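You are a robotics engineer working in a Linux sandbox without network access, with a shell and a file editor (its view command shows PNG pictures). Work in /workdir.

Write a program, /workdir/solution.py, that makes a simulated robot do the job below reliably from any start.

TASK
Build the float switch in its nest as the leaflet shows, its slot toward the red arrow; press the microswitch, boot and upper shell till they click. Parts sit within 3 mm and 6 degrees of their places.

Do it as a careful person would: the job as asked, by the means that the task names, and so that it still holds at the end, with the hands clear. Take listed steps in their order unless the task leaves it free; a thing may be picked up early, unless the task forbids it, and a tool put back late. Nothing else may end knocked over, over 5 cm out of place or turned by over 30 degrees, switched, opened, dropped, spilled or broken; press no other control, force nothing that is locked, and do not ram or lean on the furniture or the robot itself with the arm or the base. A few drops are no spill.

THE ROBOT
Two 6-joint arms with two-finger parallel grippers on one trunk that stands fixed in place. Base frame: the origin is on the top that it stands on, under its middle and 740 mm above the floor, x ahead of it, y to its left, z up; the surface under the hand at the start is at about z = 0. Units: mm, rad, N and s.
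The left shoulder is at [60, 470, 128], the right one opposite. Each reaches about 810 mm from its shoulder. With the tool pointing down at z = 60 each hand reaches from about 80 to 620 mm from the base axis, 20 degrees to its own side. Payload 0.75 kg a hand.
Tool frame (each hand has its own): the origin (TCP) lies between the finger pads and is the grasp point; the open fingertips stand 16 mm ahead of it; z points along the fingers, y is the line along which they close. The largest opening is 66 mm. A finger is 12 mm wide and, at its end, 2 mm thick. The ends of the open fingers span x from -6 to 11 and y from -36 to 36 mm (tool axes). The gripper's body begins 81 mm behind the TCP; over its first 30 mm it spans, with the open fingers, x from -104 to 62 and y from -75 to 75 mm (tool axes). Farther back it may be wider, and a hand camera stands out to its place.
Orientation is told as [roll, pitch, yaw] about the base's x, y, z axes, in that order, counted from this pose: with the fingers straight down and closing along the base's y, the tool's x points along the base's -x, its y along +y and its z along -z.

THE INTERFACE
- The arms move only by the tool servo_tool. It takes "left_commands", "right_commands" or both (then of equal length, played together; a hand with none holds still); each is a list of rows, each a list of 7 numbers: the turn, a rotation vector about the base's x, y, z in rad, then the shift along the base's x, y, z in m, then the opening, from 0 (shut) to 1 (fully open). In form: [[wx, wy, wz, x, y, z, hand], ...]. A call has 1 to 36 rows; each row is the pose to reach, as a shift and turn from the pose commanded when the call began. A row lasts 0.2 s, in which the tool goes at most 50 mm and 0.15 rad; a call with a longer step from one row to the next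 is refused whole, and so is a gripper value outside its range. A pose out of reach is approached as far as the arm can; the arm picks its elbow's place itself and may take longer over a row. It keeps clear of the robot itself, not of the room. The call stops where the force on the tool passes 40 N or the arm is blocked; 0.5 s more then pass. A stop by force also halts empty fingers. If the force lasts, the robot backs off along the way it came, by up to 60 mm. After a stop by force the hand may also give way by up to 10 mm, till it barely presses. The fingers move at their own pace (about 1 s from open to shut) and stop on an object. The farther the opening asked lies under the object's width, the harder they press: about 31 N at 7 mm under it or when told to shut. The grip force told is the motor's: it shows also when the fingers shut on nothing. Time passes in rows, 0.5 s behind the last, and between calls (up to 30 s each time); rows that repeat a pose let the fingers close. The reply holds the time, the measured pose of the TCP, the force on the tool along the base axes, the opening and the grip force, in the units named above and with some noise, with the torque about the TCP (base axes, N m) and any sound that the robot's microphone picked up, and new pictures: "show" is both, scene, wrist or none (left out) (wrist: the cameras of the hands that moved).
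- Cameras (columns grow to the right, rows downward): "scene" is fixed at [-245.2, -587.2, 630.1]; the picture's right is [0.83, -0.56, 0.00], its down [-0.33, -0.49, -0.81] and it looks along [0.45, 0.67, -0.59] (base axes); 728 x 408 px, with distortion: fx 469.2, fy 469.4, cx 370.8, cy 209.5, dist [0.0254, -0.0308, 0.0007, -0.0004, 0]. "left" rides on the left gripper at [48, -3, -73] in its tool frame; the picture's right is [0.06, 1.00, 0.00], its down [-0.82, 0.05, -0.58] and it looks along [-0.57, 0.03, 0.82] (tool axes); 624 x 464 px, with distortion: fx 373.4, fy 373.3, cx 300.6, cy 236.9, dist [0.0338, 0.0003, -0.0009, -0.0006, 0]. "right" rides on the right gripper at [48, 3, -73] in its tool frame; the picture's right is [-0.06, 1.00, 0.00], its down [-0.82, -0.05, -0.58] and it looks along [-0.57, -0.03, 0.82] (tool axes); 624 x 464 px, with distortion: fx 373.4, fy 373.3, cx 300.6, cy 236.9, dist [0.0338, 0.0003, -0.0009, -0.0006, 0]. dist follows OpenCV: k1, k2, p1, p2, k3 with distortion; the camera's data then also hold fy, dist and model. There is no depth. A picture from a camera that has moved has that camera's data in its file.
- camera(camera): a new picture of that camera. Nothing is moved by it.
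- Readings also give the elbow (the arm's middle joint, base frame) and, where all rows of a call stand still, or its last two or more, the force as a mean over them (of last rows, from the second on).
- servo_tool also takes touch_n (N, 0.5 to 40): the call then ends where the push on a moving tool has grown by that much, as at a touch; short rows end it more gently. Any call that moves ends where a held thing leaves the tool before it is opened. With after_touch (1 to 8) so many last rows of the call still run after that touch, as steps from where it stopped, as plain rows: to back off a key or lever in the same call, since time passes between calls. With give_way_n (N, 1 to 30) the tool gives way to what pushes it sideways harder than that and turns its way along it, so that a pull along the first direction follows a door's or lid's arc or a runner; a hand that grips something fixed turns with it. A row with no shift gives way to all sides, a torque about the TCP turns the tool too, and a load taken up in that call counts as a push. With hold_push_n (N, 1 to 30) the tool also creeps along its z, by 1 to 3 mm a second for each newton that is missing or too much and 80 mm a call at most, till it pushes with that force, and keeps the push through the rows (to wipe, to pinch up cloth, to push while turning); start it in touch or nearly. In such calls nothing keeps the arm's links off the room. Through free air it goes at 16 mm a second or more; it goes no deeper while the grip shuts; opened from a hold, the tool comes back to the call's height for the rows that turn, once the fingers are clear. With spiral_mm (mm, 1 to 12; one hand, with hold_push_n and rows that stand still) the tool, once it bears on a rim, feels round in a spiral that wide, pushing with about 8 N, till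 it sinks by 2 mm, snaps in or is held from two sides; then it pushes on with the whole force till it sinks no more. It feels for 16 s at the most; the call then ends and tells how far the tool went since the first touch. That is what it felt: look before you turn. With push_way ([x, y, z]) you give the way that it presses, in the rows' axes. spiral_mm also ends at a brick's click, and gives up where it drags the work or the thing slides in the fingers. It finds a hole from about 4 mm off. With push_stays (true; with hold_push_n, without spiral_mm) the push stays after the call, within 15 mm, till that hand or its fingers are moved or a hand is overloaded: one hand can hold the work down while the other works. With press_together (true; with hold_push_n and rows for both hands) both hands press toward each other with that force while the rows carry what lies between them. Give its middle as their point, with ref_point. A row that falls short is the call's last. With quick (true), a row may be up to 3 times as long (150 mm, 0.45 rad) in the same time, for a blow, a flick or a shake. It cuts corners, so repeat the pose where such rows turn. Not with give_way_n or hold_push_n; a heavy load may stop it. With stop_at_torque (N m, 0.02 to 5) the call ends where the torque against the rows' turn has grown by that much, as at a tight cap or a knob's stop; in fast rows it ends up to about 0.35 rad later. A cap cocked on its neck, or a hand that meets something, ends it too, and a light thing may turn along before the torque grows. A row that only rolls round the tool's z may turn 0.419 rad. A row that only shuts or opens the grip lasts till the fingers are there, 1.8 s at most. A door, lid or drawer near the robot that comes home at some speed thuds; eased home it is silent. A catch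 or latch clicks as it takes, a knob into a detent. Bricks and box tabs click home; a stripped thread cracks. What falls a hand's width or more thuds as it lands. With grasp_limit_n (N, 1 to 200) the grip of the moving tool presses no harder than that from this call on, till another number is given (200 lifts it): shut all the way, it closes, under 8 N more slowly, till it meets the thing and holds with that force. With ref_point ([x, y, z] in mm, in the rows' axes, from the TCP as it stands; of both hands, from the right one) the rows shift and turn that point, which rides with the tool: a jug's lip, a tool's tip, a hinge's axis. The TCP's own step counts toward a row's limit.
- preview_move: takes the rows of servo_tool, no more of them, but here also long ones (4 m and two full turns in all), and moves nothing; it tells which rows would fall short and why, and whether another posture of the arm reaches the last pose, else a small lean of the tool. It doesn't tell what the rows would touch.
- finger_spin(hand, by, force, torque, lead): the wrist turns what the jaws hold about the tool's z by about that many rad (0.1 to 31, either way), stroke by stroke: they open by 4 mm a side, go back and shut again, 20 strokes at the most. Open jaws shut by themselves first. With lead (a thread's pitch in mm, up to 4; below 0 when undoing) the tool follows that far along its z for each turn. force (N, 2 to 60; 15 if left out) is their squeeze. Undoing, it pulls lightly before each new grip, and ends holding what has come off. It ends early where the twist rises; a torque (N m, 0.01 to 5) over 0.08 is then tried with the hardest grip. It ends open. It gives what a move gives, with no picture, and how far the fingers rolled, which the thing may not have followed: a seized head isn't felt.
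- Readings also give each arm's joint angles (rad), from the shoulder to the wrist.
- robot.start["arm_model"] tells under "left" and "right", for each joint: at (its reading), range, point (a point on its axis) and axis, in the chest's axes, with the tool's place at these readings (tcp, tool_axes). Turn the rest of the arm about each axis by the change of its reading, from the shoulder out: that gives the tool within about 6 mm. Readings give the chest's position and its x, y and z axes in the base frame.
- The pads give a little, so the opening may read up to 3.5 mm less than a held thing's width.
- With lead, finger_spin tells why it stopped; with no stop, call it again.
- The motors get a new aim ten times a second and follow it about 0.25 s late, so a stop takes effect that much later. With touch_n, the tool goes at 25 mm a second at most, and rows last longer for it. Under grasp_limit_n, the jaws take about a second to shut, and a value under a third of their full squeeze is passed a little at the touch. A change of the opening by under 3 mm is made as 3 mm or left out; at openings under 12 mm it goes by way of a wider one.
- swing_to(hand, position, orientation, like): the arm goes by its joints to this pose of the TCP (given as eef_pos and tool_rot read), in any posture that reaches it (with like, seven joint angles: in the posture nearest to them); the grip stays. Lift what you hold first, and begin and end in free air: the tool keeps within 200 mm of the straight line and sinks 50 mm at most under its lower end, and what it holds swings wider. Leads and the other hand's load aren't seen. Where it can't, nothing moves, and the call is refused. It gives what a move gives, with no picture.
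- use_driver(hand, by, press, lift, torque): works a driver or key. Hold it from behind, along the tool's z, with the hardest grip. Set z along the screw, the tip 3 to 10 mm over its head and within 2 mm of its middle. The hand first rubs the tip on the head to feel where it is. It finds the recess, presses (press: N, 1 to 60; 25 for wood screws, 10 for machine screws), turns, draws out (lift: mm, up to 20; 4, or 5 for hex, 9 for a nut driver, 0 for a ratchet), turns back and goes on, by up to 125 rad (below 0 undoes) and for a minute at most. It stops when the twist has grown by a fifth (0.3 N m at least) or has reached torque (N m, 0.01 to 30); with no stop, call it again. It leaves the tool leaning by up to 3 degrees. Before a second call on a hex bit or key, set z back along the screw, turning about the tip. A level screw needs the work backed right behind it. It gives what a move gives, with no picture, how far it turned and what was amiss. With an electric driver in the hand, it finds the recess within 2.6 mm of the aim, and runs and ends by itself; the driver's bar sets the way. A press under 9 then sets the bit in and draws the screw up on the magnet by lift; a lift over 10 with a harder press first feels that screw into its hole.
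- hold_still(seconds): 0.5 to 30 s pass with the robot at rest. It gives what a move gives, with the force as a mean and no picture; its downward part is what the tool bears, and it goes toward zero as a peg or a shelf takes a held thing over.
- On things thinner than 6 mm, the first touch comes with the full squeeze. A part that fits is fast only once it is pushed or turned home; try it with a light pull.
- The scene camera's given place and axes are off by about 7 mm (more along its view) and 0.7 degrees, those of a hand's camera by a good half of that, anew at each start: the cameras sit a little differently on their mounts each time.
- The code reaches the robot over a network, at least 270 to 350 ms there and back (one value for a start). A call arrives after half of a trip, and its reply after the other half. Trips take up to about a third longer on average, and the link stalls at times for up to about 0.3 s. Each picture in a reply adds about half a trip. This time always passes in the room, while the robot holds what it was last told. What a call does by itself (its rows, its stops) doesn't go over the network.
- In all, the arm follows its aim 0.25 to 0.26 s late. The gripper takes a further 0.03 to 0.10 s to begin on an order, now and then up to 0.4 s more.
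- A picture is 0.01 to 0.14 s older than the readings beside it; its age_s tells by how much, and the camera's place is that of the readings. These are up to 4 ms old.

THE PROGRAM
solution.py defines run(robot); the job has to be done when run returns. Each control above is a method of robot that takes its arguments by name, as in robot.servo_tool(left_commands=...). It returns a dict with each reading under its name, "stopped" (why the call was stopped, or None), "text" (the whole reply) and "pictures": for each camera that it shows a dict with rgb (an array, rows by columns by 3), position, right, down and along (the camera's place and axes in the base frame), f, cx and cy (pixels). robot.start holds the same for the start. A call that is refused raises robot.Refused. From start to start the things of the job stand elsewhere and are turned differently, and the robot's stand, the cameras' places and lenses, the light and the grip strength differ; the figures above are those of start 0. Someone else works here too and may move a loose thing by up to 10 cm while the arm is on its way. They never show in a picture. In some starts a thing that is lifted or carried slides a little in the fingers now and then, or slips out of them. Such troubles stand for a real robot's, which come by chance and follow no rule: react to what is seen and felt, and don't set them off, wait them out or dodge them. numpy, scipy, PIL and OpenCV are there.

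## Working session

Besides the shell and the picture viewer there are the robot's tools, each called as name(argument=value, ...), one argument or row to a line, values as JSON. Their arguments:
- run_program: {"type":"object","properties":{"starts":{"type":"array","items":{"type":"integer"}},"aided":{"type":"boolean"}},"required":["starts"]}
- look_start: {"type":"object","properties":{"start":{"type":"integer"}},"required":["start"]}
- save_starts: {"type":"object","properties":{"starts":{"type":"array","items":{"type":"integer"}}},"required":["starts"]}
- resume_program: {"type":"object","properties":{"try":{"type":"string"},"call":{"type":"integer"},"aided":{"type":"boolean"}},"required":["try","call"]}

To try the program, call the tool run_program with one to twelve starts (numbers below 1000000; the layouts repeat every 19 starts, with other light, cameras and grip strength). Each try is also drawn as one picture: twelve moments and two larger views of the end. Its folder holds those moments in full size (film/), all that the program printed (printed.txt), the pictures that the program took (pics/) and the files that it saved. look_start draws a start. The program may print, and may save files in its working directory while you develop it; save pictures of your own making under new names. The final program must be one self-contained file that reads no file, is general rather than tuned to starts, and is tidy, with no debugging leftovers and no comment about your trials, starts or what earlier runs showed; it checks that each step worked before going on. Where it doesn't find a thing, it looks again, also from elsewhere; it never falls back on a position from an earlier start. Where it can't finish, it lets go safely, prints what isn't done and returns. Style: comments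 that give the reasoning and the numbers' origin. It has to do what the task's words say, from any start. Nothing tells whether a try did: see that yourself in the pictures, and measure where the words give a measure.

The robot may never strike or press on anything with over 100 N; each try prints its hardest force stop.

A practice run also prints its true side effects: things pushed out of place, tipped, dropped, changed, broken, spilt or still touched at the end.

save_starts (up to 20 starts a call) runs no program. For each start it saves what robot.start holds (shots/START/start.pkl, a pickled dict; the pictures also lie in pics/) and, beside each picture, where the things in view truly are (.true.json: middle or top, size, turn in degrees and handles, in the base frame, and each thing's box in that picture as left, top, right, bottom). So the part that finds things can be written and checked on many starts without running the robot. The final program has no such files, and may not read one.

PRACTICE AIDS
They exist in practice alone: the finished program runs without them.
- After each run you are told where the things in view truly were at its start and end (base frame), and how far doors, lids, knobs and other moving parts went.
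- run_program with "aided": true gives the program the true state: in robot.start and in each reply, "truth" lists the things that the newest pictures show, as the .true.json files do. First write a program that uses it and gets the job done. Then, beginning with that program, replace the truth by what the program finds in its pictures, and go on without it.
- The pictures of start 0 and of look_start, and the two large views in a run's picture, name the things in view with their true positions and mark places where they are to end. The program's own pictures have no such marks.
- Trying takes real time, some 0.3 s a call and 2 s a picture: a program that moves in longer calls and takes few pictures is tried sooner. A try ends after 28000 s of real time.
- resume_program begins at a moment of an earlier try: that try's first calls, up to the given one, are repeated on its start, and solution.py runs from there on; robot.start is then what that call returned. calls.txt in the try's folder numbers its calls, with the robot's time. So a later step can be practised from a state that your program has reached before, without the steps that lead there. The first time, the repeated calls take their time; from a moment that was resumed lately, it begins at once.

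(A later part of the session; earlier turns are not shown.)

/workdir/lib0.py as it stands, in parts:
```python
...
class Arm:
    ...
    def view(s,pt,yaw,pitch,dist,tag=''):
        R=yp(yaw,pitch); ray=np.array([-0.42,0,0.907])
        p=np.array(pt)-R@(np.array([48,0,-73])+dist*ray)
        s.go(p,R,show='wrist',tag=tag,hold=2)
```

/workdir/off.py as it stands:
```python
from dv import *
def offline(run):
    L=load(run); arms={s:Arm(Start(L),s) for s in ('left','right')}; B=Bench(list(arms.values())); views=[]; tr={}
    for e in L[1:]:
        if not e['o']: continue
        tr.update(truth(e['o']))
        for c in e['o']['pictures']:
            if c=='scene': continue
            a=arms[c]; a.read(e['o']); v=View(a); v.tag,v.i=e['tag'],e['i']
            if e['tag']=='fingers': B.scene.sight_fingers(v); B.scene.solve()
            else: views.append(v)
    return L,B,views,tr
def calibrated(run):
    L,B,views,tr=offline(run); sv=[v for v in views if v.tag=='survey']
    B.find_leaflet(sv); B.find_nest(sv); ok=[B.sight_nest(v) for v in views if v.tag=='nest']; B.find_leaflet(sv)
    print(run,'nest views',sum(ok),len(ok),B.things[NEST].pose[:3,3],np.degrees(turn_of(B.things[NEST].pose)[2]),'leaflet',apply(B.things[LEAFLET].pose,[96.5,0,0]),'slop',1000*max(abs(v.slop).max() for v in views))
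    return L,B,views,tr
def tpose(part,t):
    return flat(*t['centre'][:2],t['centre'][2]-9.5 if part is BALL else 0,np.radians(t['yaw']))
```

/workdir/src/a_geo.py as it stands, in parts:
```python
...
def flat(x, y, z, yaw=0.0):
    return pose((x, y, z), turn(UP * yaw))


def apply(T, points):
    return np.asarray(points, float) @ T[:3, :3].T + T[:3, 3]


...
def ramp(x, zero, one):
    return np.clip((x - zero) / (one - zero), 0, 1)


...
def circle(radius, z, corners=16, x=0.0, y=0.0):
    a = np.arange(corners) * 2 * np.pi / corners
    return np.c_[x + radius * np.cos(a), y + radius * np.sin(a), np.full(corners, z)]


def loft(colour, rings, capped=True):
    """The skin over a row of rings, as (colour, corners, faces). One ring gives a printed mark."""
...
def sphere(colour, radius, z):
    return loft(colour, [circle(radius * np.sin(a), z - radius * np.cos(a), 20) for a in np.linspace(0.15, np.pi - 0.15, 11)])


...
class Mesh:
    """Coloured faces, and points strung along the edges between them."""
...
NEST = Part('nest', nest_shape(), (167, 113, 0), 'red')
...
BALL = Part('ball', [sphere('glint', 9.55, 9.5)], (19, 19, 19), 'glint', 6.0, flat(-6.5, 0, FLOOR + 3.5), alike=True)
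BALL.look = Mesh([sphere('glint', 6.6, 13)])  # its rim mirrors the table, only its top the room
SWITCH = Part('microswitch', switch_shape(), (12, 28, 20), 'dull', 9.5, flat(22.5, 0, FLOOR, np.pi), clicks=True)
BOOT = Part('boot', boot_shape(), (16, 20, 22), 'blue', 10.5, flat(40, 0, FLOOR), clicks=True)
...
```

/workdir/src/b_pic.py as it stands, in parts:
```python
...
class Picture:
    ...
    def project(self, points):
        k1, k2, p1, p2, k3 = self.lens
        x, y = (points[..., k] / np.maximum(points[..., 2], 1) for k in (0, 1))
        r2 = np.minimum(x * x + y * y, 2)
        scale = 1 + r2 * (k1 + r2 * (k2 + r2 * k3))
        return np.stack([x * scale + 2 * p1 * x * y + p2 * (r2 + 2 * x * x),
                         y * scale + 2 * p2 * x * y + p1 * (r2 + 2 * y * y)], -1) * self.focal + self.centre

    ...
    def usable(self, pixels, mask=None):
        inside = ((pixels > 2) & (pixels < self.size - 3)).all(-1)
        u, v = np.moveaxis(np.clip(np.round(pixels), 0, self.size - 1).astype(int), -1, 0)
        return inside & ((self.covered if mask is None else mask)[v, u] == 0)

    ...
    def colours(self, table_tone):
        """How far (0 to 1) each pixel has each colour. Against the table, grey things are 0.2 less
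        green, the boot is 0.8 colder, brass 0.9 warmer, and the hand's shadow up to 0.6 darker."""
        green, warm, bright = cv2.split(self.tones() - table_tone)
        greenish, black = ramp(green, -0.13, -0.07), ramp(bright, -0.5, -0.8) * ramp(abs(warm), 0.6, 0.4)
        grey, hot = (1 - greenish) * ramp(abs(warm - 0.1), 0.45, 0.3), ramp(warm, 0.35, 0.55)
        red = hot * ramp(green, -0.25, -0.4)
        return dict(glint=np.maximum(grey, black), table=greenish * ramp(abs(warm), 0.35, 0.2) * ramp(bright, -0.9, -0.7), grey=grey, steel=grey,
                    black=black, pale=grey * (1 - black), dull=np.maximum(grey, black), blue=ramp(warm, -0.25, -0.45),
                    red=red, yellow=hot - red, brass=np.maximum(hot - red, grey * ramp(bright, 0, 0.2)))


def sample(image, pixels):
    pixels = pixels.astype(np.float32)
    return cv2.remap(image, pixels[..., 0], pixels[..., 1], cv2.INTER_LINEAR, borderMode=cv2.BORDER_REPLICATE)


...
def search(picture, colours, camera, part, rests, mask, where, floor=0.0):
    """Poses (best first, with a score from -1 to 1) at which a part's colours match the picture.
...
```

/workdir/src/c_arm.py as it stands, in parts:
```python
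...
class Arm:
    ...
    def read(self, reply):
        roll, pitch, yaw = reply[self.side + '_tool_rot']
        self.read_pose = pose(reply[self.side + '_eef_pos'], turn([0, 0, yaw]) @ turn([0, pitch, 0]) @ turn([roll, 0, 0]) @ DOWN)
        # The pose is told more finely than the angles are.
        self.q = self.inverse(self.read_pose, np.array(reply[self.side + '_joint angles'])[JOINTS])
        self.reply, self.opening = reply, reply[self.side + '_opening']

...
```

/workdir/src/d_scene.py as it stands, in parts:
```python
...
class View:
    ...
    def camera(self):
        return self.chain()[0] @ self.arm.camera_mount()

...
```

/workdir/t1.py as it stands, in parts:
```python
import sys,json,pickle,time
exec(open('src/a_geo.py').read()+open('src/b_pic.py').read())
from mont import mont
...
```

View /workdir/tmp/a.png

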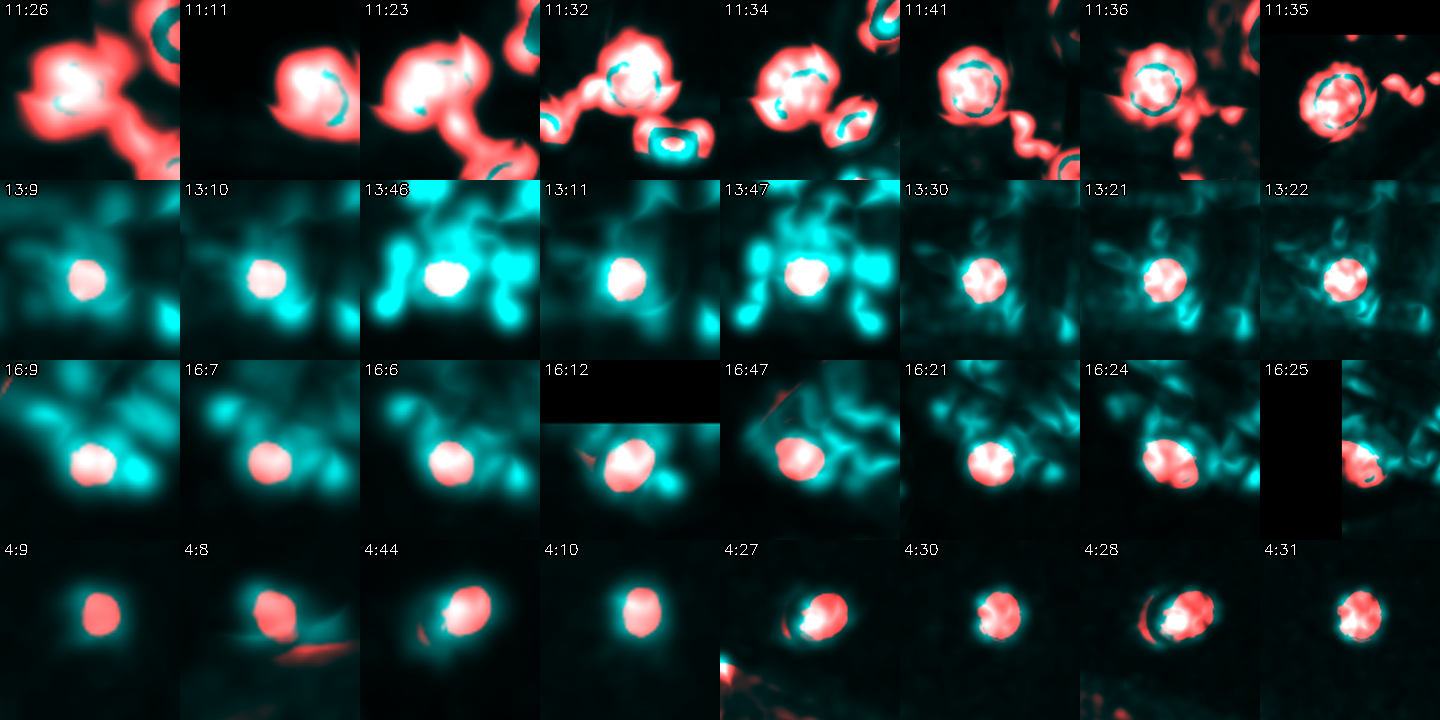

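```bash
cd /workdir && python3 - <<'E'
p='src/b_pic.py'; s=open(p).read()
s=s.replace('''        return dict(glint=np.maximum(grey, black), table=''','''        # The ball mirrors the room: it has contrast in all directions, where an edge has it in one.
        across, down = (cv2.Sobel(bright, -1, *order) / 8 for order in ((1, 0), (0, 1)))
        xx, xy, yy = (cv2.GaussianBlur(square, (0, 0), 3) for square in (across ** 2, across * down, down ** 2))
        busy = np.sqrt(np.maximum((xx + yy) / 2 - np.hypot((xx - yy) / 2, xy), 1e-8))
        busy = ramp(busy, 0.01, 0.022) * ramp(busy / cv2.dilate(busy, np.ones((25, 25))), 0.2, 0.45)
        return dict(glint=np.maximum(grey, black) * busy, table=''')
open(p,'w').write(s)
p='src/a_geo.py'; s=open(p).read()
s=s.replace("BALL.look = Mesh([sphere('glint', 6.6, 13)])  # its rim mirrors the table, only its top the room\n",
"# Its rim mirrors what it lies on and so hardly shows; the half of its picture that mirrors the room does.\nBALL.look = Mesh([loft(None, [circle(10, 8)]), sphere('glint', 6.6, 13)])\n")
open(p,'w').write(s)
E
cat > t5.py <<'E'
from off import *
for run in ('008_start11','008_start13','008_start16','008_start4'):
    L,B,views,tr=calibrated(run); T=tpose(BALL,tr[BALL]); out=[]
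    for v in views:
        c=apply(inv(v.camera())@T,BALL.middle); c0=v.picture.project(c); vis=v.picture.usable(c0) and c[2]>0
        fl=T[2,3] if T[2,3]>2 else 0
        if fl: where=lambda x,y:np.hypot(x-T[0,3],y-T[1,3])<120
        else: where=B.before_leaflet
        f=search(v.picture,v.colours(),v.camera(),BALL,[np.eye(4)],v.picture.covered,where,fl)
        good=[(s,W) for s,W in f if norm(W[:2,3]-T[:2,3])<15]; bad=[(s,W) for s,W in f if norm(W[:2,3]-T[:2,3])>=15]
        if vis or bad and bad[0][0]>.5: print(' ',v.i,v.arm.side[0],'d%d'%c[2],'%.2f %s'%(good[0][0],good[0][1][:2,3]-T[:2,3]) if good else '--' if vis else '', '| bad %.2f %s'%(bad[0][0],apply(inv(B.things[NEST].pose),bad[0][1][:3,3])[:2]) if bad else '')
E
time python3 t5.py
```

```text
008_start11 nest views 7 7 [ 238.1 -134.3    8. ] -90.86244315253853 leaflet [534.6 -99.2   0. ] slop 0.8332844678418625
  9 l d387  | bad 0.63 [-147.7  -27.1]
  10 l d368  | bad 0.76 [-27.6 -48.1]
  11 l d329 0.59 [-3.8 14. ] | bad 0.84 [-80.2 -33.3]
  13 l d216  | bad 0.65 [-17.5 -41.9]
  23 r d315 0.66 [ -0.8 -10.6] | bad 0.80 [ 58.4 -33. ]
  24 r d353 0.55 [-7.4 -1. ] | bad 0.81 [  0.2 -48.3]
  25 r d374  | bad 0.77 [ 59.  -34.2]
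  26 r d385 -- | bad 0.81 [ -4.6 -48.9]
  27 r d365 0.55 [  1.6 -11.2] | bad 0.88 [-55.4 -32.9]
  28 r d321 0.63 [  0.4 -10. ] | bad 0.78 [-55.6 -32.9]
  30 r d218 0.56 [-3.2 -8.8] | bad 0.60 [69.9 41.8]
  31 r d200 0.72 [ -0.8 -10. ] | bad 0.58 [  3.1 -42.2]
  32 r d215 0.68 [ -2.6 -14.2] | bad 0.62 [  7.3 -42.8]
  33 r d178 0.68 [ -3.2 -11.2] | bad 0.59 [  4.9 -44. ]
  34 r d207 0.57 [-9.8 -8.8] | bad 0.46 [-62.   33.8]
  35 r d136 0.65 [-3.8 -5.8] | bad 0.63 [64.5 40.1]
  36 r d168 0.69 [-5. -4.] | bad 0.63 [62.7 38.3]
  41 r d180 0.80 [-1.4 -5.2] | bad 0.66 [-73.   45.8]
  42 r d141 0.73 [-4.4 -5.8] | bad 0.55 [-70.5  41.1]
  44 r d232 0.62 [ -0.2 -11.2] | bad 0.59 [54.5 23.6]
  45 r d190 0.53 [ -3.8 -11.8] | bad 0.56 [69.4 31. ]
  53 r d301  | bad 0.66 [62.2 29.7]
008_start13 nest views 14 14 [291.3 -81.7   8. ] -89.98516756966069 leaflet [519.4 -89.2   0. ] slop 0.6164659206125838
  6 l d319 0.82 [3.  0.4] | bad 0.46 [-146.7    9.3]
  8 l d381 0.74 [ 2.4 -0.2] | bad 0.52 [-170.3   64.1]
  9 l d382 0.80 [ 1.8 -1.4] | bad 0.60 [-143.7    7.5]
  10 l d357 0.79 [ 1.8 -1.4] | bad 0.61 [-144.9    7.5]
  11 l d318 0.80 [ 2.4 -1.4] | bad 0.62 [-146.1    7.5]
  17 l d95  | bad 0.50 [-73.3 -50.3]
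  21 l d182 0.88 [ 2.4 -2. ] | bad 0.43 [-146.7    5.1]
  22 l d141 0.78 [ 1.8 -2. ] | bad 0.27 [-110.5  -22.1]
  27 l d232 0.87 [ 1.2 -2. ] | bad 0.63 [-77.5 -53.3]
  30 l d183 0.89 [ 2.4 -1.4] | bad 0.39 [-147.3    6.3]
  31 l d141 0.79 [ 2.4 -1.4] | bad 0.28 [-128.1  -17.7]
  40 r d371  | bad 0.67 [-134.7    9.3]
  42 r d303 0.83 [ 1.8 -2. ] | bad 0.52 [-134.1    8.7]
  43 r d241  | bad 0.51 [-158.1   64.7]
  46 r d327 0.77 [ 1.8 -2. ] | bad 0.44 [-64.3 -44.3]
  47 r d267 0.77 [ 1.8 -2.6] | bad 0.36 [-68.5 -46.1]
008_start16 nest views 14 14 [291.1  20.6   8. ] -90.41592908073062 leaflet [461.5 157.6   0. ] slop 0.7445930135561153
  5 l d278 0.44 [3.2 0.6] | bad 0.66 [-193.8   78.7]
  6 l d337 0.91 [3.2 0.6] | bad 0.75 [-64.2 -36.7]
  7 l d373 0.89 [3.2 0. ] | bad 0.63 [-193.2   73.7]
  8 l d389 0.87 [ 3.2 -0.6] | bad 0.63 [-192.6   74.3]
  9 l d397 0.90 [3.2 0. ] | bad 0.65 [-190.2   73.7]
  10 l d381 0.86 [3.2 0. ] | bad 0.64 [-190.2   73.7]
  11 l d344 0.90 [3.2 0. ] | bad 0.65 [-179.7  118.4]
  12 l d288 0.83 [ 3.2 -0.6] | bad 0.67 [-180.9  116.6]
  13 l d212 0.74 [ 2.6 -1.2] 
  18 l d232 0.19 [ 3.2 -3. ] | bad 0.72 [-193.2   79.1]
  21 l d193 0.91 [2.6 0.6] | bad 0.73 [-195.    79.7]
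  22 l d156 0.77 [2.  0.6] | bad 0.71 [-195.6   78.5]
  24 l d181 0.86 [2.6 0.6] | bad 0.28 [-222.5   32.7]
  25 l d141 0.41 [3.8 1.8] | bad 0.18 [-221.5   54.9]
  27 l d237  | bad 0.57 [-67.1  33. ]
  30 l d183 0.93 [3.2 0.6] | bad 0.74 [-195.6   79.7]
  31 l d143 0.88 [2.6 0.6] | bad 0.70 [-195.6   78.5]
  33 l d328 0.88 [3.2 1.2] | bad 0.41 [-87.5  37.1]
  43 r d284  | bad 0.50 [-64.1  37.3]
  45 r d273 0.86 [2.6 0. ] | bad 0.66 [-201.3   82.9]
  46 r d309 0.84 [ 2.6 -0.6] | bad 0.67 [-195.6   78.7]
  47 r d253 0.86 [ 2.6 -0.6] | bad 0.57 [-192.    79.1]
  48 r d241 0.70 [ 1.4 -0.6] | bad 0.69 [-194.4   78.7]
008_start4 nest views 12 12 [235.3  73.7   8. ] -89.7847609748888 leaflet [461.4 155.2   0. ] slop 0.8930662603313664
  7 l d322 0.81 [-4.2  3.8] | bad 0.43 [-78.8 -51.2]
  8 l d370 0.71 [-4.8  2.6] | bad 0.36 [-75.5  48.1]
  9 l d378 0.81 [-4.8  2.6] | bad 0.47 [ 74.8 -50. ]
  10 l d327 0.81 [-4.8  3.2] | bad 0.45 [75.1 48.2]
  15 l d160 0.21 [6.  6.8] | bad 0.53 [481.9 -79.4]
  27 l d199 0.73 [-3.6  2. ] | bad 0.34 [ 76. -47.]
  28 l d151 0.63 [-4.2  2.6] | bad 0.28 [  -5.5 -109.3]
  30 l d187 0.88 [-4.2  3.2] | bad 0.21 [-75.8 -47.7]
  31 l d143 0.81 [-4.2  3.8] | bad 0.23 [  -5.6 -100.3]
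  43 r d384  | bad 0.51 [ 79.  -51.8]
  44 r d338 0.84 [-4.8  2.6] | bad 0.47 [79.3 48.2]
real	0m33.357s
user	0m47.617s
sys	0m1.726s
```

```bash
cd /workdir && python3 - <<'E'
p='src/b_pic.py'; s=open(p).read()
a=s.index("        # The ball mirrors the room"); b=s.index("        return dict(glint")
s=s[:a]+'''        # The ball mirrors the room: it has contrast in all directions, where an edge has it in one.
        across, down = (cv2.Sobel(bright, -1, *order) / 8 for order in ((1, 0), (0, 1)))
        xx, xy, yy = (cv2.GaussianBlur(square, (0, 0), 3) for square in (across ** 2, across * down, down ** 2))
        busy = np.sqrt(np.maximum((xx + yy) / 2 - np.hypot((xx - yy) / 2, xy), 0)) * np.maximum(grey, black)
'''+s[b:].replace("glint=np.maximum(grey, black) * busy,","busy=busy, glint=np.minimum(np.maximum(grey, black), ramp(busy, 0.008, 0.02)),\n                    ")
open(p,'w').write(s)
p='src/e_bench.py'; s=open(p).read()
s+='''
    def ball_on(self, view, T, half):
        """On the pale nest or cage the ball's colour tells nothing, but nothing else there is as busy.
        The best place for it within half mm (x, y) of T, and how busy that is (0 where it's out of view)."""
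        x, y = np.mgrid[-half[0] - 8:half[0] + 8.5, -half[1] - 8:half[1] + 8.5]
        pixels = view.picture.project(apply(inv(view.camera()) @ T, np.dstack([x, y, 0 * x + 11])))
        disc = cv2.getStructuringElement(cv2.MORPH_ELLIPSE, (17, 17)).astype(np.float32)
        busy = np.sqrt(sample(view.colours()['busy'], pixels)) * view.picture.usable(pixels)
        _, best, _, (column, row) = cv2.minMaxLoc(cv2.matchTemplate(busy, disc / disc.sum(), cv2.TM_CCORR))
        return best ** 2, T @ flat(row - half[0], column - half[1], 0)
'''
open(p,'w').write(s)
E
cat > t5.py <<'E'
from off import *
for run in ('008_start11','008_start13','008_start16','008_start4'):
    L,B,views,tr=calibrated(run); T=tpose(BALL,tr[BALL]); out=[]
    for v in views:
        s,W=B.ball_on(v,B.things[NEST].pose,(46,20)); d=apply(inv(v.camera()),W[:3,3])[2]
        if s>.012 and d>0: out.append('%d%s d%d %.3f %s'%(v.i,v.arm.side[0],d,s,W[:2,3]-T[:2,3] if '11' in run else ''))
    print(' | '.join(out))
E
time python3 t5.py
```

```text
008_start11 nest views 7 7 [ 238.1 -134.3    8. ] -90.86244315253853 leaflet [534.6 -99.2   0. ] slop 0.8332844678418625
10l d366 0.014 [-37.3 -71. ] | 11l d339 0.019 [2.8 1.4] | 23r d323 0.093 [-1.4 -8.5] | 24r d359 0.046 [-9.3 -0.4] | 26r d395 0.091 [-2.3 -4.5] | 27r d374 0.079 [-0.4 -6.6] | 28r d329 0.081 [-2.4 -6.5] | 30r d224 0.084 [-3.4 -6.5] | 31r d206 0.086 [-1.4 -8.5] | 32r d213 0.093 [ -2.4 -10.5] | 33r d182 0.080 [-2.4 -7.5] | 34r d207 0.086 [ -3.4 -10.5] | 35r d146 0.058 [-2.4 -6.5] | 36r d174 0.070 [-4.3 -4.5] | 41r d187 0.068 [-2.4 -6.5] | 42r d148 0.060 [-3.4 -5.5] | 44r d240 0.081 [ -0.4 -11.6] | 45r d198 0.068 [ -0.4 -11.6] | 53r d312 0.022 [  3.4 -20.6]
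008_start13 nest views 14 14 [291.3 -81.7   8. ] -89.98516756966069 leaflet [519.4 -89.2   0. ] slop 0.6164659206125838
11l d357 0.017  | 12l d309 0.013  | 13l d220 0.016  | 14l d218 0.022  | 15l d221 0.021  | 16l d198 0.018  | 17l d219 0.031  | 18l d185 0.014  | 19l d183 0.016  | 37r d338 0.031  | 40r d391 0.025  | 41r d378 0.022  | 42r d343 0.019  | 43r d290 0.013  | 44r d228 0.015  | 45r d210 0.018  | 46r d226 0.025  | 47r d192 0.016  | 48r d206 0.021  | 49r d190 0.015  | 50r d206 0.021  | 58r d273 0.035  | 59r d224 0.033 
008_start16 nest views 14 14 [291.1  20.6   8. ] -90.41592908073062 leaflet [461.5 157.6   0. ] slop 0.7445930135561153
9l d406 0.026  | 10l d396 0.016  | 11l d359 0.019  | 13l d230 0.013  | 15l d222 0.017  | 17l d206 0.019  | 18l d189 0.015  | 19l d200 0.014  | 27l d255 0.023  | 28l d211 0.024  | 40r d396 0.027  | 41r d386 0.025  | 44r d228 0.013  | 45r d210 0.015  | 46r d220 0.014  | 48r d222 0.026 
008_start4 nest views 12 12 [235.3  73.7   8. ] -89.7847609748888 leaflet [461.4 155.2   0. ] slop 0.8930662603313664
7l d353 0.013  | 9l d399 0.019  | 10l d370 0.016  | 11l d336 0.013  | 13l d230 0.021  | 15l d222 0.016  | 16l d188 0.016  | 18l d186 0.015  | 19l d207 0.019  | 24l d235 0.018  | 25l d182 0.018  | 27l d239 0.026  | 30l d249 0.013  | 31l d204 0.015  | 45r d341 0.020  | 47r d239 0.019  | 48r d213 0.022  | 49r d222 0.020  | 52r d190 0.016  | 53r d190 0.015 
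real	0m31.555s
user	0m46.624s
sys	0m1.774s
```

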